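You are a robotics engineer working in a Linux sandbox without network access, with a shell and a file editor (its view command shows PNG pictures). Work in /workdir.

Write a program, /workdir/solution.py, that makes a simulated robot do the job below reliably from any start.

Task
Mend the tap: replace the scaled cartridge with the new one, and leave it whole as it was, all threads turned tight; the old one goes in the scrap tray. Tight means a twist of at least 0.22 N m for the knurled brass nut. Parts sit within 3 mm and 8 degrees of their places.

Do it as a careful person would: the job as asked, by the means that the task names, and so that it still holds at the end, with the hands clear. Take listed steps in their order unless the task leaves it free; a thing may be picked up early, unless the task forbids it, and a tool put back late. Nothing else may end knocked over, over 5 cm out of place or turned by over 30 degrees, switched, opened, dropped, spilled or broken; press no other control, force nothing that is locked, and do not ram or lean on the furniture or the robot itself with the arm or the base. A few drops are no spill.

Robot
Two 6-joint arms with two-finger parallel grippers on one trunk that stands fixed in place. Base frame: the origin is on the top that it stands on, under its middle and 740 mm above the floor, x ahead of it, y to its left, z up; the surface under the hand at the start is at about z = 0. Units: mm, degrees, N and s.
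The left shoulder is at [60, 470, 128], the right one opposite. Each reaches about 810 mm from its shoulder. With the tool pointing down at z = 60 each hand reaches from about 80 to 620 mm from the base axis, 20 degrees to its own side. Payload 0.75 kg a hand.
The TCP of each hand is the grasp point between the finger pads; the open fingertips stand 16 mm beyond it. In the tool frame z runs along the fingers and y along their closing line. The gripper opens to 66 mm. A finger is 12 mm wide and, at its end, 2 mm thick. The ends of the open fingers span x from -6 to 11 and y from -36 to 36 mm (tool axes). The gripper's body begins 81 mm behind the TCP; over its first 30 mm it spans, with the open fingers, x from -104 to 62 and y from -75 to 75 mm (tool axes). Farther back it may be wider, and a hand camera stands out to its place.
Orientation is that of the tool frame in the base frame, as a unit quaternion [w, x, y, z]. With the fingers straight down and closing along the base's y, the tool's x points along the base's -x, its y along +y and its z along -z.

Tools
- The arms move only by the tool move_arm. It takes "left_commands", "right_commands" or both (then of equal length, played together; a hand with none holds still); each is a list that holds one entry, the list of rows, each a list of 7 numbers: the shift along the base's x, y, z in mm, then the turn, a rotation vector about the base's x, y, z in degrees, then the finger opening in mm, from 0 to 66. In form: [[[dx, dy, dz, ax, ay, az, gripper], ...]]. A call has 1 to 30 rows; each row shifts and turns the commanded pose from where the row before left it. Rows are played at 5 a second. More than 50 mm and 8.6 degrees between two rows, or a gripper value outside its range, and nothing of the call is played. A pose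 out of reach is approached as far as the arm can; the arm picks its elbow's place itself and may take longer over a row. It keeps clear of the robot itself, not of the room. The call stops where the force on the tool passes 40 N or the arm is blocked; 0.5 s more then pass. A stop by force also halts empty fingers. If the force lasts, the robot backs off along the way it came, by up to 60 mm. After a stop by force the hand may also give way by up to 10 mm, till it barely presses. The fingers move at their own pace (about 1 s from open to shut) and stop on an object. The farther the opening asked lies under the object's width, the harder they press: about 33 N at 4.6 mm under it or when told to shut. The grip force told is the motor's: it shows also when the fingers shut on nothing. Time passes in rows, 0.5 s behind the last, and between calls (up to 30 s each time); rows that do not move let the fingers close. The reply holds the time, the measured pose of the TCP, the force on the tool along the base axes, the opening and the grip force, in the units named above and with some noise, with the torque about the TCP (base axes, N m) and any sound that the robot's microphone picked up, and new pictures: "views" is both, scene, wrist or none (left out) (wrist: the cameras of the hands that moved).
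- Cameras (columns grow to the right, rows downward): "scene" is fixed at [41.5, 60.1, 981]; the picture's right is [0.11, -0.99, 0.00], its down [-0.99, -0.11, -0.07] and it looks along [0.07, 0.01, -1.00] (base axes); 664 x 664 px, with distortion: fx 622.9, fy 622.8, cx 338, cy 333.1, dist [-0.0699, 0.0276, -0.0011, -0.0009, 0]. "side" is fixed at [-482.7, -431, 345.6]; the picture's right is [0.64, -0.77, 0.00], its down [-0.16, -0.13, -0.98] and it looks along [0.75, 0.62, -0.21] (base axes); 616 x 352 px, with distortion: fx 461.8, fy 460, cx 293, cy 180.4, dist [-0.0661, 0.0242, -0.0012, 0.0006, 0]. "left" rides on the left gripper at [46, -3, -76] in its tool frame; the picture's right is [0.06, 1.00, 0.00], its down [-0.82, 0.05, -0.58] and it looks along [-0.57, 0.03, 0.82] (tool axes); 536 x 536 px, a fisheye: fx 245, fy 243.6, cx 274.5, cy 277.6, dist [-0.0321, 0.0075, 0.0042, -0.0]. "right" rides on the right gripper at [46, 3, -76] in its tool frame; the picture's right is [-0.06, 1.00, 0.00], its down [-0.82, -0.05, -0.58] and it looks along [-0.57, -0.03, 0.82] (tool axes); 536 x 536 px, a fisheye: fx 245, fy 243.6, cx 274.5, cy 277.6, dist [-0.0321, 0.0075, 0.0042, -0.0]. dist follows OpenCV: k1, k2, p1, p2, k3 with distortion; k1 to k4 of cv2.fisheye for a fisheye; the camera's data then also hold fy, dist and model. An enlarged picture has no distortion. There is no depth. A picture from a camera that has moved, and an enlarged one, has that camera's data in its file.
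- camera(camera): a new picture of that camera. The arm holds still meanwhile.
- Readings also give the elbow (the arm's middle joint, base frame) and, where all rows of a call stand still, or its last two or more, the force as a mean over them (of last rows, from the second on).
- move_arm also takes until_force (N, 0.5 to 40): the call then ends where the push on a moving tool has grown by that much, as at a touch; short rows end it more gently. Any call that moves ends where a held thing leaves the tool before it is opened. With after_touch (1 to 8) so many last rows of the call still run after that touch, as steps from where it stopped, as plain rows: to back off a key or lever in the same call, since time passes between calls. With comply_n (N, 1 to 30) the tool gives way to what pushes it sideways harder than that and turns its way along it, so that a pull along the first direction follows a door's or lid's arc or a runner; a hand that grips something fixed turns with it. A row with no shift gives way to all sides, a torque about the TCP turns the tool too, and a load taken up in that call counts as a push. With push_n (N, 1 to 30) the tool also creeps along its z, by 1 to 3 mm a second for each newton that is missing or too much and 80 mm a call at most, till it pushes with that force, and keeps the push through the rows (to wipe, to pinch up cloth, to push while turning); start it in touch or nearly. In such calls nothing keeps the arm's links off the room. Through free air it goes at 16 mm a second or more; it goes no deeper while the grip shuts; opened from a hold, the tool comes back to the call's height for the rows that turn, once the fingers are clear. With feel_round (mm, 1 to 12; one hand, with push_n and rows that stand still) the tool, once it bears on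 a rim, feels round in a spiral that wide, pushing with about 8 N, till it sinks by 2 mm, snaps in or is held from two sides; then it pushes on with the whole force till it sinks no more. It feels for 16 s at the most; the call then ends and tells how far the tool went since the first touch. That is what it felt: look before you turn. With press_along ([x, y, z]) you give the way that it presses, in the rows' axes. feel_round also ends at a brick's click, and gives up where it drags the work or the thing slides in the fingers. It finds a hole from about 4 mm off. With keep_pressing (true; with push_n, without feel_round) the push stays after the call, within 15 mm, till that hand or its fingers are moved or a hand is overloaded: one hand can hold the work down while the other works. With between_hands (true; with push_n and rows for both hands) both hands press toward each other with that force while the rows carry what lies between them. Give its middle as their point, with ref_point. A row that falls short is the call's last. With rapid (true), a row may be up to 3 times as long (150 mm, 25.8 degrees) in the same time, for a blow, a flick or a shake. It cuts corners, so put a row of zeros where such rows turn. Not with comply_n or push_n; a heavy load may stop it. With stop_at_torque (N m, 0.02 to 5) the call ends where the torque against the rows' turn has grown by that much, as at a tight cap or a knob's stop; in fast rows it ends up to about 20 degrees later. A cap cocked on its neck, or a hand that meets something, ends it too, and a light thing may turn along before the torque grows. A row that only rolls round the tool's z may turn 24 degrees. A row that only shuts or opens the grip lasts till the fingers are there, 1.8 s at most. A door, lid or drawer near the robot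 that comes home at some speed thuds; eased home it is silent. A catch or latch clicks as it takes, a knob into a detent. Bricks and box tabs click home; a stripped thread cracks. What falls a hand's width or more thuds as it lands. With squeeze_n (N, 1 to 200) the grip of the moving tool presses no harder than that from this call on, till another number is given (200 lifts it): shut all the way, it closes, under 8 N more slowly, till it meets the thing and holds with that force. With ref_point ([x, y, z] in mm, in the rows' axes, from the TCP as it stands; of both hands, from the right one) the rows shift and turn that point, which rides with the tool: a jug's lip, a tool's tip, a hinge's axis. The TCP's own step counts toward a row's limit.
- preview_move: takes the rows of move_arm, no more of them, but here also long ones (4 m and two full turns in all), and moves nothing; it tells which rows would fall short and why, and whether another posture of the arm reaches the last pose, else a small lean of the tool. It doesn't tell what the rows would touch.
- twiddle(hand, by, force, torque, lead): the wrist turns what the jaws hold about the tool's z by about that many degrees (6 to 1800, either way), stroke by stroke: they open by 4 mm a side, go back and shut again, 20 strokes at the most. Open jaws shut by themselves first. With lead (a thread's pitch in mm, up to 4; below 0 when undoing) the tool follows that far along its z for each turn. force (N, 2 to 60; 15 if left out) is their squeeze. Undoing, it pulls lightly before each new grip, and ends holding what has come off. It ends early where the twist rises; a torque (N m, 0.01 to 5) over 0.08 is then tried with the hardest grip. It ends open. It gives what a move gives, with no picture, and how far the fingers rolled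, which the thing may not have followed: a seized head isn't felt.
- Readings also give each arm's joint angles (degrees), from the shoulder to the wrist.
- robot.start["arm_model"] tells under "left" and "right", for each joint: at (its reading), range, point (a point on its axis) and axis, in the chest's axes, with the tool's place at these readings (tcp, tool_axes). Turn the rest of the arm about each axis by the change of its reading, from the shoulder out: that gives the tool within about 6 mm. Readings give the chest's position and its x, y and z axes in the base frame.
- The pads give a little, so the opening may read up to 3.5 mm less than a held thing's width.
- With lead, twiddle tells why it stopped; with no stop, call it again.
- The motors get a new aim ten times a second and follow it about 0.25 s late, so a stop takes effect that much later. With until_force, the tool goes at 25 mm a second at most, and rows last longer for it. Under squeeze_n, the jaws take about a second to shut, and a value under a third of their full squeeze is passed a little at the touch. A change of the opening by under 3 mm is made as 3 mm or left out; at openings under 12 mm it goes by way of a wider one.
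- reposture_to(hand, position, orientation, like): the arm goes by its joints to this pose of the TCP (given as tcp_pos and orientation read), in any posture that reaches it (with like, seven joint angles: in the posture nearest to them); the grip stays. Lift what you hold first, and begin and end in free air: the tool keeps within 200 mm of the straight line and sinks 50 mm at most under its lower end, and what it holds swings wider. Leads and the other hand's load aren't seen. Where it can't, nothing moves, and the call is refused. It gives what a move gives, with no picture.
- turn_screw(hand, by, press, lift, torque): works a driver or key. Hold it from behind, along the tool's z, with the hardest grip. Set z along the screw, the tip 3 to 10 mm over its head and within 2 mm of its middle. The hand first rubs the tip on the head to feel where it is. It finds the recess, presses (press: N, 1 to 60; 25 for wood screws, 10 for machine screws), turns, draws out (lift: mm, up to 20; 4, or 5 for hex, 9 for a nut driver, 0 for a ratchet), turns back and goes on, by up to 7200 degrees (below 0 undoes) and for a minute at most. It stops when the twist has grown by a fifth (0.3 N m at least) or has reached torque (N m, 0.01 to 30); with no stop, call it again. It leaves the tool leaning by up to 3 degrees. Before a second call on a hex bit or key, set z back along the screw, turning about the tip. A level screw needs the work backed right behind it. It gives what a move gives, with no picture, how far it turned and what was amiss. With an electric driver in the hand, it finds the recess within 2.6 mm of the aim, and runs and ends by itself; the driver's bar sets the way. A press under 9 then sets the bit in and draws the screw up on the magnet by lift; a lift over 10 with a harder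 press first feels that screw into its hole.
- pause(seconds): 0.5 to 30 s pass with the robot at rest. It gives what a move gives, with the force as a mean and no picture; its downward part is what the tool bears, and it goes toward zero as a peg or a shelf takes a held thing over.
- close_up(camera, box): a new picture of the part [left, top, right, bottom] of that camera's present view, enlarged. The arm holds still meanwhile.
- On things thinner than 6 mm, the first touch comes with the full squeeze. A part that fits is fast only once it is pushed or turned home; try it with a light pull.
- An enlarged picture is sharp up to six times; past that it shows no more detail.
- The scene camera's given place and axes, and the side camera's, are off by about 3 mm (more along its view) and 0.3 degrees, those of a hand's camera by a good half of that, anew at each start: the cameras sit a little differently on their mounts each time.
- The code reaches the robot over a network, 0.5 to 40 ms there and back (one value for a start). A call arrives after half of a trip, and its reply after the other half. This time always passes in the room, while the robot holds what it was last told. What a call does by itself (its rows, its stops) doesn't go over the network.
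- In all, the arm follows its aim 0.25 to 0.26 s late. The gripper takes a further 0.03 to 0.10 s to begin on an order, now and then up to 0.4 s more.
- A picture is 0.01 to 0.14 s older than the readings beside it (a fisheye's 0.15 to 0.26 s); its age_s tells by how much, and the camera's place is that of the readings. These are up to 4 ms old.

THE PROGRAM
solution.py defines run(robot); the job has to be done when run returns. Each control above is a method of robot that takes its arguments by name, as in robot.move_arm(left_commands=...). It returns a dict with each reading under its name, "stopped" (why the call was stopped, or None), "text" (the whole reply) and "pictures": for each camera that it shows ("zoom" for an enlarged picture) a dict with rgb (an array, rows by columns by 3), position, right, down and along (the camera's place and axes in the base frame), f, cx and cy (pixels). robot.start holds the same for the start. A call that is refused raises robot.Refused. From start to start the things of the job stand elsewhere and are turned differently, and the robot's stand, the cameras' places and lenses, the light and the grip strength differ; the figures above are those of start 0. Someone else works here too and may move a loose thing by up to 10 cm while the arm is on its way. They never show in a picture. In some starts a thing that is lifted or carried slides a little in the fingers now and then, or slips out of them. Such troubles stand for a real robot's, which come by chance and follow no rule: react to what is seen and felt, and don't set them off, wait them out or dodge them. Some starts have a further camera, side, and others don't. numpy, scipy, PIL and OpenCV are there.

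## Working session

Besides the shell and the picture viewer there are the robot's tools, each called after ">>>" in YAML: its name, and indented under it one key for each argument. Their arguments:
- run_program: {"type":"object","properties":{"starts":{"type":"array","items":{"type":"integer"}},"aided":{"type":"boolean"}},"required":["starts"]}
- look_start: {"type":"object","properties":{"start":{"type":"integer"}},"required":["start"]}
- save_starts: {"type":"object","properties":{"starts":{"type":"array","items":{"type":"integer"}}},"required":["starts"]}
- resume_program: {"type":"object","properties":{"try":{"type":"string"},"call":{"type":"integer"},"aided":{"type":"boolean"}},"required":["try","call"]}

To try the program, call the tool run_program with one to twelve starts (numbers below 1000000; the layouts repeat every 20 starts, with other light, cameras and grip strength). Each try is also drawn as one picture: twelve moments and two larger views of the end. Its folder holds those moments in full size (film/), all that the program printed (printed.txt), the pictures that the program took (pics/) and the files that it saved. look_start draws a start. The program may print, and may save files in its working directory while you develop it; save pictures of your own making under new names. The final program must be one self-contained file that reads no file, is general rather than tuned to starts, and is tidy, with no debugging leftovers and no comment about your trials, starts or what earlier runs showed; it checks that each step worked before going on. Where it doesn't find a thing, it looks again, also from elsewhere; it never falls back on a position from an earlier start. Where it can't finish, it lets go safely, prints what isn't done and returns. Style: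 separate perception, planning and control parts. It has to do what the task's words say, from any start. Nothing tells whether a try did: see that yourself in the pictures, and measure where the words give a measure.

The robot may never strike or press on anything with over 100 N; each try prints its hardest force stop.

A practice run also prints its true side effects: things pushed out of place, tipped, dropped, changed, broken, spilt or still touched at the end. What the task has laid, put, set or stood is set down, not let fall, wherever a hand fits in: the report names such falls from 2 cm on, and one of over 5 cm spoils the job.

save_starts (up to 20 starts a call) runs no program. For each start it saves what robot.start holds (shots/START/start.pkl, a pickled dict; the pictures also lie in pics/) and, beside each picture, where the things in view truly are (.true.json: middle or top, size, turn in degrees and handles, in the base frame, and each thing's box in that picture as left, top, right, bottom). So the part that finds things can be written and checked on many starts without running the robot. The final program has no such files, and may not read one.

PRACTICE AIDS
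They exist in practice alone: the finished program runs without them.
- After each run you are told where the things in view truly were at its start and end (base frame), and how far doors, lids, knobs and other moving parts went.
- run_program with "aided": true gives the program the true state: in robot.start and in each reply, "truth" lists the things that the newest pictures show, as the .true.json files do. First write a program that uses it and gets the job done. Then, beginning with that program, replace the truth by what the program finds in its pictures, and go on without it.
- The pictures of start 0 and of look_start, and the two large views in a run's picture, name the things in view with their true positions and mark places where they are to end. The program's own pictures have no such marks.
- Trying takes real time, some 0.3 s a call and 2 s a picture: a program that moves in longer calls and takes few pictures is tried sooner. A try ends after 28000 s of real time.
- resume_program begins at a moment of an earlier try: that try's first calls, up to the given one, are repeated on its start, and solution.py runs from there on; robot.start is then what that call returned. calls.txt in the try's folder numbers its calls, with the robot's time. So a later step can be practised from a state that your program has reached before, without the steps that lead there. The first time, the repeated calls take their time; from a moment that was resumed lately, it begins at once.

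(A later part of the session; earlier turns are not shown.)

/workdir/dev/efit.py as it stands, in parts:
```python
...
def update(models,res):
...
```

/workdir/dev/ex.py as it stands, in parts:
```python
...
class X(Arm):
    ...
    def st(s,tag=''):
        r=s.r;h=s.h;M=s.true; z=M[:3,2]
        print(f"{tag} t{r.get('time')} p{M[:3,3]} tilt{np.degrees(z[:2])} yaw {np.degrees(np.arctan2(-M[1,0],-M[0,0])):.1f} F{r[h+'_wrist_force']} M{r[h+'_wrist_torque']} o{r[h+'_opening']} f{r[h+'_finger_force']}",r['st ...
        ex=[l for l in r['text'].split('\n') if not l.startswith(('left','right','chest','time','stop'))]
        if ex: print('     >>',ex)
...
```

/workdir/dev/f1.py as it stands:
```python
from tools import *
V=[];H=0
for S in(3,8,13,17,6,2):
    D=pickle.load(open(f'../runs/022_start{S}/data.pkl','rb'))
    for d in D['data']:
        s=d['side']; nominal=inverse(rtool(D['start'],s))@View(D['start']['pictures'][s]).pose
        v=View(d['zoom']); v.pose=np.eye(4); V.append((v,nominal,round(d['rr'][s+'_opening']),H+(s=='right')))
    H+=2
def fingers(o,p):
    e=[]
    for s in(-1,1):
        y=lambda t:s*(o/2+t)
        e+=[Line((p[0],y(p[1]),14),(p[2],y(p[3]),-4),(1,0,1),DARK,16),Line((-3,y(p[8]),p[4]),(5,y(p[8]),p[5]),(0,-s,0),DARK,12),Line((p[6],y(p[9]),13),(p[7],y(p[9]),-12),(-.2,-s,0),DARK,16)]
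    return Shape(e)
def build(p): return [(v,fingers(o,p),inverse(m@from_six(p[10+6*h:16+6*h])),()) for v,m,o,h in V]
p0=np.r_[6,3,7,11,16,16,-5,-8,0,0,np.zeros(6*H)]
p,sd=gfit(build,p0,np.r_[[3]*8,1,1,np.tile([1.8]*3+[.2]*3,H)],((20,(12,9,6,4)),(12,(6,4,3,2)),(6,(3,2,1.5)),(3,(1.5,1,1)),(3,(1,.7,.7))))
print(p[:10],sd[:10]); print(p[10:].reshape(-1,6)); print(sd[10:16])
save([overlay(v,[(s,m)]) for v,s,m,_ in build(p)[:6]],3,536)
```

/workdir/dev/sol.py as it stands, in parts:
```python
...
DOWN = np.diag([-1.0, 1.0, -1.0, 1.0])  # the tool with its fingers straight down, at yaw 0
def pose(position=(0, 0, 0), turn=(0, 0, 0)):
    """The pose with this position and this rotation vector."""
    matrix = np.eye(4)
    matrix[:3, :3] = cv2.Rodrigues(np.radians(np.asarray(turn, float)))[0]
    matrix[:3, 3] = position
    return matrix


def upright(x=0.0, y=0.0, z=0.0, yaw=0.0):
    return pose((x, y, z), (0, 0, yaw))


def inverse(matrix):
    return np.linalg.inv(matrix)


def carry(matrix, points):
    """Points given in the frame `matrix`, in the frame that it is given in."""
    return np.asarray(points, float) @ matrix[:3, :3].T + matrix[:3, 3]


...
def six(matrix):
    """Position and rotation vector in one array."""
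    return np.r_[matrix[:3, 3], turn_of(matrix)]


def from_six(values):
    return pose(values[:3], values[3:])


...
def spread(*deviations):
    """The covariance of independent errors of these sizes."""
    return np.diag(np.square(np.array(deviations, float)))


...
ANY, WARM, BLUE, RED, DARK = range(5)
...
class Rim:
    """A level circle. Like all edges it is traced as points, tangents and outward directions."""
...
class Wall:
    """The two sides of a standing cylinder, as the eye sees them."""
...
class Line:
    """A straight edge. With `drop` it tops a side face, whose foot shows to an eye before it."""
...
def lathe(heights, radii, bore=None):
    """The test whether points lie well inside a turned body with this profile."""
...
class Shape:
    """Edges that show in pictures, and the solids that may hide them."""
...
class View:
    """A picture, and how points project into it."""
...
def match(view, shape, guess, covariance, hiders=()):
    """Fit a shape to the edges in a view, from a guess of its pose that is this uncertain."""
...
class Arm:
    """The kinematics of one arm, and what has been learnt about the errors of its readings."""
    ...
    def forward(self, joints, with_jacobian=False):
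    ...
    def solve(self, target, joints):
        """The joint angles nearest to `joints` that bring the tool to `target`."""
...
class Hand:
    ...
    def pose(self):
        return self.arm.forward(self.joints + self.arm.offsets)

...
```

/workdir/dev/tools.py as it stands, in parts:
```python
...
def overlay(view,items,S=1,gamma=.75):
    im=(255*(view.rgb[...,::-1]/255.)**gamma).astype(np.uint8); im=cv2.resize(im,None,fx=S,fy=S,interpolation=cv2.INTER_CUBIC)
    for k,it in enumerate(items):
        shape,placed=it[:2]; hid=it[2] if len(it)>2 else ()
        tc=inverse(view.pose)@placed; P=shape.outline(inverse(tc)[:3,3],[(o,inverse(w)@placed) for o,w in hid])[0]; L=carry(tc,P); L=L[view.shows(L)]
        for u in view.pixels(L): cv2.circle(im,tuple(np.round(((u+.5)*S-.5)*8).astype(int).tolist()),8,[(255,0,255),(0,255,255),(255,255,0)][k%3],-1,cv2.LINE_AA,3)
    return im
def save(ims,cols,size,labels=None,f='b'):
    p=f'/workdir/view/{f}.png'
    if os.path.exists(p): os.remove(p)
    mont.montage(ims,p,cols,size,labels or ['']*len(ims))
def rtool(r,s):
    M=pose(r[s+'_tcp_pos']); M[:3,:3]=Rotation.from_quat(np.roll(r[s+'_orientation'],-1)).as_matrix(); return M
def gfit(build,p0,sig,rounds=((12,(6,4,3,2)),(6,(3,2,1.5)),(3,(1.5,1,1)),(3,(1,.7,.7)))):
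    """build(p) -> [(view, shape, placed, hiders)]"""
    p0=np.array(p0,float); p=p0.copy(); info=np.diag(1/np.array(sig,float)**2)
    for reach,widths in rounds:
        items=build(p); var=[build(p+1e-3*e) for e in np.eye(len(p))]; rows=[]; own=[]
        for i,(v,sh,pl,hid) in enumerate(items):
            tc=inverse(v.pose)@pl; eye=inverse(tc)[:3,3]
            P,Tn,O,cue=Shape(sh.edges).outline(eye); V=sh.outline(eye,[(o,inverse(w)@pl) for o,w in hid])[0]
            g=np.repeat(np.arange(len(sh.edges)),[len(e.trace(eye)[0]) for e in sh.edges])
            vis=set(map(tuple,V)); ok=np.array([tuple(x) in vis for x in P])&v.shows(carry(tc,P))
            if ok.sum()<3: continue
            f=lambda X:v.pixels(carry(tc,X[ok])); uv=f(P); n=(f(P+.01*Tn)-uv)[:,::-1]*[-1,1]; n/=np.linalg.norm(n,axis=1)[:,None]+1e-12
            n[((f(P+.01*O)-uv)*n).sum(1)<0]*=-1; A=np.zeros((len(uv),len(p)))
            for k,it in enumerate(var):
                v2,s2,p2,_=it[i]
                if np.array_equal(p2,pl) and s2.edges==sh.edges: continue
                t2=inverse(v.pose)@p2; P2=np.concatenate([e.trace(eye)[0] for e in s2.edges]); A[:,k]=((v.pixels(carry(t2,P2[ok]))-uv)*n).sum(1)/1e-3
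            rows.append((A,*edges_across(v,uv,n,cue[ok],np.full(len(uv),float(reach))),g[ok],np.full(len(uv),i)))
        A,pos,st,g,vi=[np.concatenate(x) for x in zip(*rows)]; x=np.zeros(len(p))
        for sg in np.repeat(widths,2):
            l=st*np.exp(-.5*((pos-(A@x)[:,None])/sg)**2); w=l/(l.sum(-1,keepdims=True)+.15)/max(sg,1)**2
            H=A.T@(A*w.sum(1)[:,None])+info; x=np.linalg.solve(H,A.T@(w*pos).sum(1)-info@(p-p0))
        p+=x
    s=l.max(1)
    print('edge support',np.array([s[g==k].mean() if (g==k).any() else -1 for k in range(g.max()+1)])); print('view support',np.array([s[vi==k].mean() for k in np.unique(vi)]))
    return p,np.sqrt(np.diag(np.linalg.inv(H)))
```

View /workdir/view/b.png

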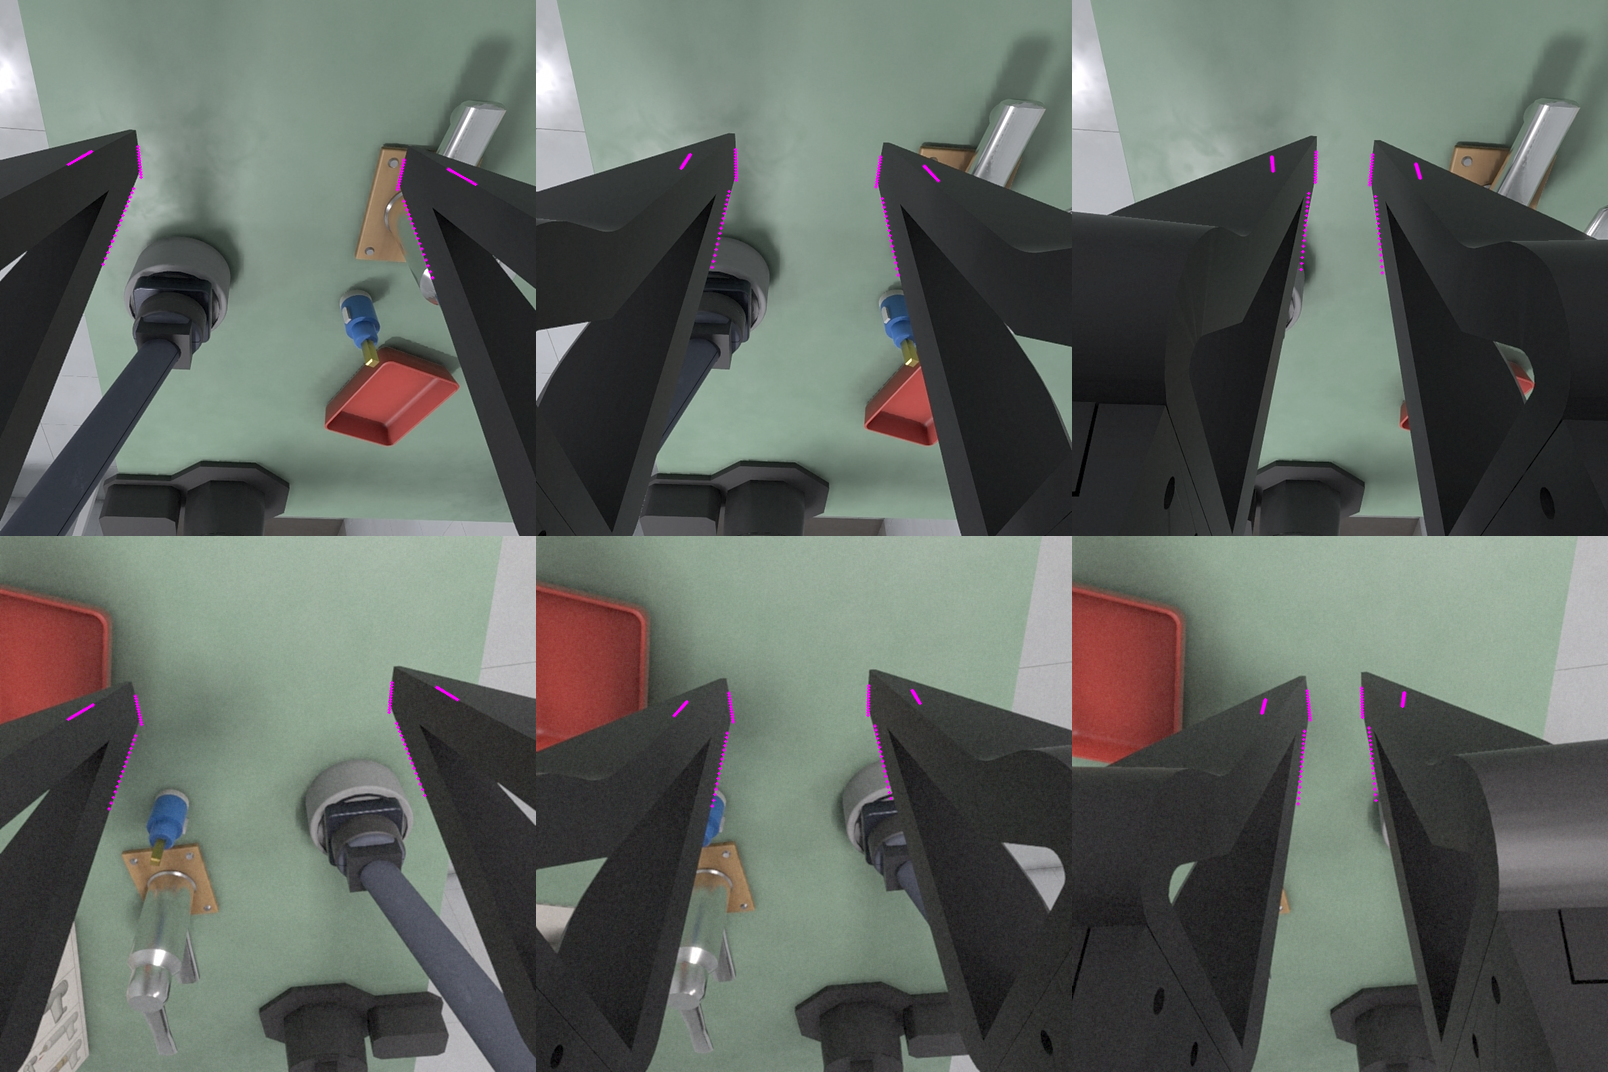

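```bash
cd /workdir/dev; python - <<'E'
s=open('f1.py').read()
s=s[:s.index('p0=np.r_')].replace("y(p[3]),-4)","y(p[3]),0)").replace("Line((-3,","Line((-2.5,")+'''
sol.STILL=np.zeros(6)
p=np.r_[6,2.6,6,13,16,16,-4.5,-9.5,0,0,np.zeros(6*H)]
for it in range(2):
  for v,m,o,h in V:
    if o==66:
        w=View.__new__(View); w.__dict__.update(v.__dict__); w.pose=m
        r=match(w,fingers(o,p),np.eye(4),spread(1.8,1.8,1.8,.15,.15,.15)); p[10+6*h:16+6*h]=six(inverse(m)@inverse(r.pose)@m); print(round(r.support,2),end=' ')
  base=p.copy(); base[10:]=0; init=p.copy()
  p,sd=gfit(build,base,np.r_[[3]*8,1,1,np.tile([1.8]*3+[.2]*3,H)],((8,(5,4,3,2)),(6,(3,2,1.5)),(3,(1.5,1,1)),(3,(1,.7,.7))),init)
  print(p[:10],sd[:10])
print(p[10:].reshape(-1,6)); print(sd[10:16])
save([overlay(v,[(s,m)]) for v,s,m,_ in build(p)[:3]],3,536)
'''
open('f1.py','w').write(s)
s=open('tools.py').read().replace("(3,(1,.7,.7)))):","(3,(1,.7,.7))),init=None):").replace("p=p0.copy(); info","p=p0.copy() if init is None else init.copy(); info")
open('tools.py','w').write(s)
E
python f1.py
```

```text
0.58 0.65 0.64 0.38 0.64 0.39 0.41 0.64 0.44 0.62 0.62 0.64 edge support [0.63 0.72 0.49 0.63 0.73 0.5 ]
view support [0.78 0.77 0.7  0.76 0.78 0.71 0.87 0.7  0.69 0.32 0.34 0.33 0.84 0.79 0.67 0.36 0.31 0.3  0.32 0.36 0.3  0.82 0.71 0.67 0.32 0.3  0.3  0.78 0.75 0.68 0.8  0.77 0.66 0.86 0.75 0.7 ]
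[ 8.44  2.64 11.39  8.46 15.04 16.11 -5.12 -8.71 -0.04  1.45] [0.52 0.35 0.51 0.34 0.52 0.52 0.5  0.5  0.02 0.02]
0.81 0.79 0.9 0.78 0.87 0.79 0.85 0.85 0.86 0.82 0.84 0.89 edge support [0.91 0.8  0.52 0.93 0.79 0.54]
view support [0.81 0.77 0.68 0.78 0.77 0.69 0.88 0.68 0.67 0.78 0.76 0.69 0.88 0.77 0.66 0.78 0.76 0.69 0.85 0.74 0.62 0.85 0.71 0.65 0.85 0.66 0.66 0.81 0.73 0.67 0.84 0.75 0.65 0.88 0.72 0.69]
[ 9.01  2.56 11.83  8.64 15.32 16.15 -4.8  -8.47 -0.02  1.42] [0.52 0.33 0.51 0.31 0.53 0.52 0.5  0.5  0.02 0.02]
[[ 0.07 -1.49 -1.36 -0.02  0.07 -0.11]
 [-0.15 -0.17 -4.29  0.01  0.04  0.06]
 [ 1.2  -0.99 -1.94  0.09  0.14 -0.15]
 [ 1.94  1.13 -1.37  0.01 -0.03  0.24]
 [ 1.51  1.07 -1.8   0.03  0.08 -0.13]
 [ 1.05  1.49 -1.35 -0.04 -0.11  0.02]
 [-0.05  0.41  1.08 -0.08  0.    0.01]
 [ 2.06 -0.1   2.8  -0.01 -0.05 -0.12]
 [-0.4   1.17  2.78 -0.03  0.05  0.07]
 [-0.35 -2.03  5.31 -0.02 -0.14  0.03]
 [ 1.37 -0.41  2.55 -0.02  0.27 -0.18]
 [-0.09  0.41 -2.25  0.06 -0.    0.25]]
[0.24 0.56 0.51 0.17 0.13 0.05]
```

View /workdir/view/b.png

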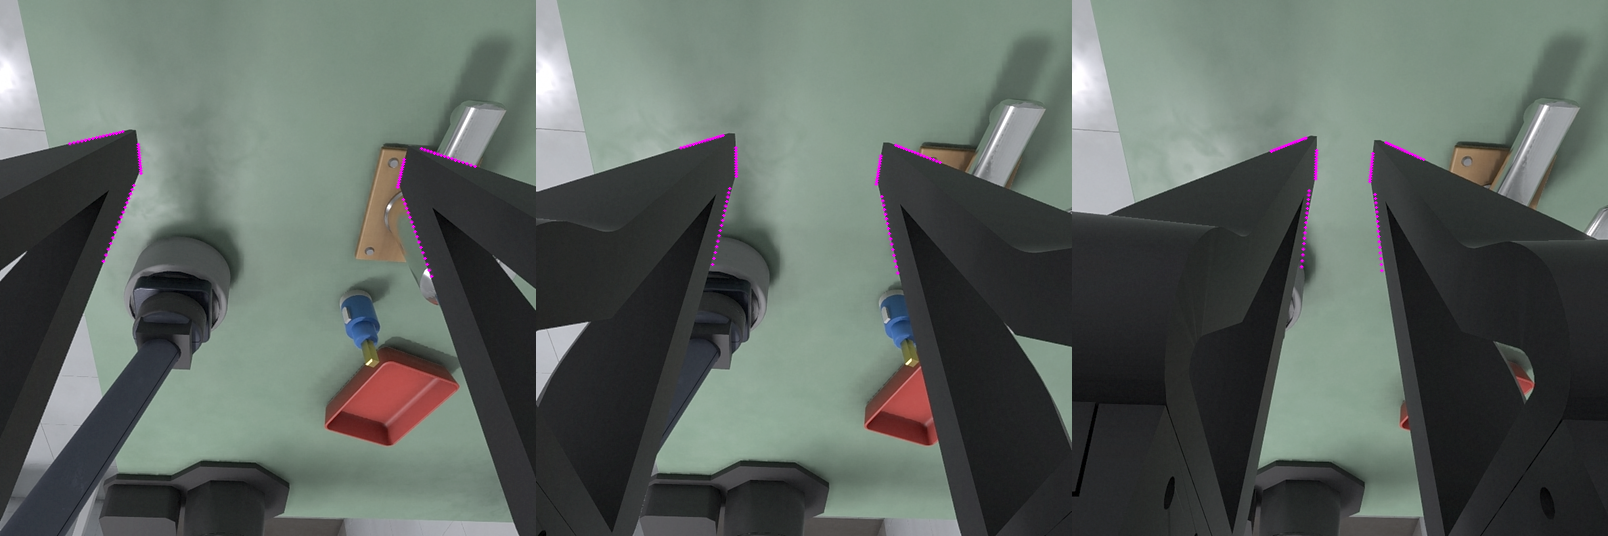

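```bash
cd /workdir/dev; sed -i 's/p=np.r_\[6,2.6,6,13,16,16,-4.5,-9.5,0,0,/p=np.r_[9,2.56,11.8,8.64,15.3,16.1,-3,-4,0,0,/; s/\[\[3\]\*8,1,1,/[[3]*8,.01,.01,/' f1.py; python f1.py | head -8; cat > f2.py <<'E'
from tools import *
import ex,base
sol.STILL=np.zeros(6)
cal=pickle.load(open('cal4.pkl','rb')); st=pickle.load(open('../shots/4/start.pkl','rb')); arm=Arm(st,'left'); nominal=inverse(rtool(st,'left'))@View(st['pictures']['left']).pose
A=[((9,2.56,14),(11.8,8.64,0)),((-3,0,13),(-4,0,-12))]
def load(r,i):
    s=pickle.load(open(f'../runs/{r:03d}_start4/shots.pkl','rb'))[i]; v=View(s['zoom'])
    q=arm.solve(v.pose@inverse(nominal),np.array(s['r']['left_joint angles'])[arm.moving]); v.tool=arm.forward(q+cal[:6]); mount=nominal@from_six(cal[6:12]); v.pose=v.tool@mount; v.s=s
    o=s['r']['left_opening']
    for g in(-1,1):
        f=lambda x,y,z:carry(inverse(mount),[x,g*(o/2+y),z])
        P=[f(13.5,8,0),f(10,0,16),f(9,-.7,17),f(-4,-.7,17),f(-4,-.7,13),f(-5,-.7,-12)]; ins=f(3,4,5)
        N=np.array([np.cross(P[k],P[k+1]) for k in(0,2,4)]); v.blind.append(N*np.sign(N@ins)[:,None])
    return v
TAP=upright(cal[12],cal[13],0,cal[14])
def tru(v,name):
    for t in v.s['truth']:
        if name in t['name'] and 'centre' in t: return np.array(t['centre'][:2])+[.8,-1.6]
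stem=Shape([],[lathe([0,42,42.1,60,60.1,86],[17.5,17.5,12,12,6,6])]); ONSTEM=[(stem,TAP@upright(z=48))]
def run(name,shape,p0,sig,views):
    n=len(p0); M=[]
    for v,guess,cov,hid in views:
        m=match(v,shape(p0),guess,cov,hid); M.append(m.pose)
    init=np.r_[p0,np.concatenate([six(inverse(g[1])@m) for g,m in zip(views,M)])]
    build=lambda p:[(v,shape(p),g@from_six(p[n+6*k:n+6*k+6]),hid) for k,(v,g,c,hid) in enumerate(views)]
    p,sd=gfit(build,np.r_[p0,np.zeros(6*len(views))],np.r_[sig,np.concatenate([np.sqrt(np.diag(v[2])) for v in views])],((7,(4,3,2)),(5,(3,2,1.5)),(3,(1.5,1,1)),(3,(1,.7,.7))),init)
    print(name,p[:n],'sd',sd[:n]); print(p[n:].reshape(-1,6)); return [overlay(v,[(s,m,h)]) for v,s,m,h in build(p)]
TAPC=spread(.5,.5,.4,.2,.2,.1); TABLE=spread(2,2,1,.4,.4,.1); HAND=spread(2,2,2,2,2,.1)
def on(r,i,z,hid=ONSTEM): return (load(r,i),TAP@upright(z=z),TAPC,hid)
def tab(r,i,name): v=load(r,i); return (v,upright(*tru(v,name)),TABLE,())
def hand(r,i,h): v=load(r,i); return (v,v.tool@DOWN@upright(z=-h),HAND,())
if __name__=='__main__':
  ims=[]
  ims+=run('dome',lambda p:Shape([Rim(p[0],p[1]),Rim(p[2],58),Rim(p[3],58,hole=True),Rim(p[4],0.3,count=40),Wall(p[4],5,45)],[lathe([0,48.5,58],[26,26,17],[24,24,13])]),[26,48.7,17,13,26],[1]*5,[on(7,1,58),on(7,3,58),hand(7,5,42),tab(8,0,'dome'),hand(17,0,42)])
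  ims+=run('nut',lambda p:Shape([Rim(p[0],32),Rim(p[1],p[2]),Rim(p[3],32,hole=True),Wall(p[4],4,28)],[lathe([0,30,32],[22.5,22.5,21],[13,13,13])]),[21,23,30,13,23],[1]*5,[on(8,1,72),on(8,3,72),on(8,4,72),hand(9,2,25),tab(10,0,'nut'),hand(13,2,25)])
  ims+=run('ring',lambda p:Shape([Rim(p[0],8,RED),Rim(p[0],0,RED),Rim(p[1],8,RED,hole=True),Rim(p[1],0,RED,hole=True)],[lathe([0,8],[17,17],[13,13])]),[17,13],[1]*2,[on(10,1,90),on(10,3,90),hand(10,5,18.5),tab(11,0,'ring'),hand(13,0,18.5)])
  save(ims,4,460)
E
python f2.py
```

```text
0.62 0.6 0.68 0.62 0.68 0.6 0.67 0.67 0.66 0.66 0.67 0.68 edge support [0.92 0.79 0.42 0.94 0.77 0.41]
view support [0.81 0.66 0.65 0.77 0.65 0.62 0.89 0.64 0.62 0.75 0.64 0.63 0.89 0.67 0.63 0.77 0.64 0.61 0.9  0.64 0.65 0.87 0.6  0.6  0.88 0.58 0.63 0.86 0.63 0.62 0.89 0.67 0.63 0.86 0.63 0.63]
[ 9.11  2.46 11.95  8.47 15.38 16.21 -1.6  -6.08 -0.01  0.03] [0.52 0.33 0.51 0.31 0.52 0.52 0.51 0.5  0.01 0.01]
0.86 0.8 0.91 0.79 0.92 0.82 0.92 0.9 0.92 0.89 0.9 0.89 edge support [0.92 0.79 0.43 0.94 0.78 0.42]
view support [0.82 0.66 0.65 0.77 0.65 0.63 0.89 0.64 0.63 0.76 0.65 0.64 0.89 0.67 0.63 0.77 0.64 0.61 0.9  0.64 0.66 0.87 0.61 0.6  0.89 0.58 0.64 0.86 0.64 0.63 0.89 0.67 0.64 0.86 0.63 0.63]
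[ 9.1   2.46 11.94  8.47 15.37 16.2  -1.68 -6.14 -0.01  0.06] [0.52 0.33 0.51 0.31 0.52 0.52 0.51 0.5  0.01 0.01]
[[ 0.3  -1.51 -1.32 -0.   -0.03 -0.17]
 [-0.43 -0.23 -4.19  0.02  0.16  0.11]
edge support [0.82 0.88 0.91 0.43 0.54]
view support [0.83 0.83 0.8  0.79 0.76]
dome [27.21 47.94 17.58 13.49 27.12] sd [0.06 0.06 0.04 0.03 0.07]
[[-0.28  0.53 -0.16 -0.05  0.01  0.  ]
 [-0.15 -0.02  0.08 -0.11  0.01 -0.  ]
 [ 1.74 -0.62  2.03 -0.05  0.42  0.  ]
 [-0.06  1.83  3.14 -0.06  0.12 -0.  ]
 [ 0.36 -1.03  1.9  -0.62 -0.6  -0.  ]]
edge support [0.57 0.7  0.69 0.63]
view support [0.78 0.75 0.37 0.83 0.33 0.83]
nut [21.94 23.74 29.83 12.92 23.72] sd [0.05 0.06 0.05 0.03 0.06]
[[-0.19 -0.31  0.5  -0.07  0.04 -0.  ]
 [-0.21 -0.34  0.43  0.02  0.06  0.  ]
 [ 0.74 -0.54 -0.35  0.09  0.49  0.  ]
 [-1.64 -1.73 -6.42 -2.57  0.13  0.  ]
 [ 1.58  1.42 -2.25  0.66 -0.47 -0.  ]
 [-3.35 -0.97  1.09 -0.72  0.65 -0.  ]]
edge support [0.71 0.53 0.49 0.39]
view support [0.58 0.67 0.52 0.56 0.46]
ring [17.66 12.76] sd [0.05 0.04]
[[-0.37  0.99 -0.37  0.01 -0.03  0.  ]
 [-0.26  0.69 -0.18 -0.24 -0.04  0.  ]
 [ 2.26 -0.7   0.11 -0.4  -2.5  -0.  ]
 [-1.22  1.25  1.89  0.43 -0.01  0.  ]
 [-0.23 -0.73  0.37 -0.18 -2.83 -0.  ]]
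```

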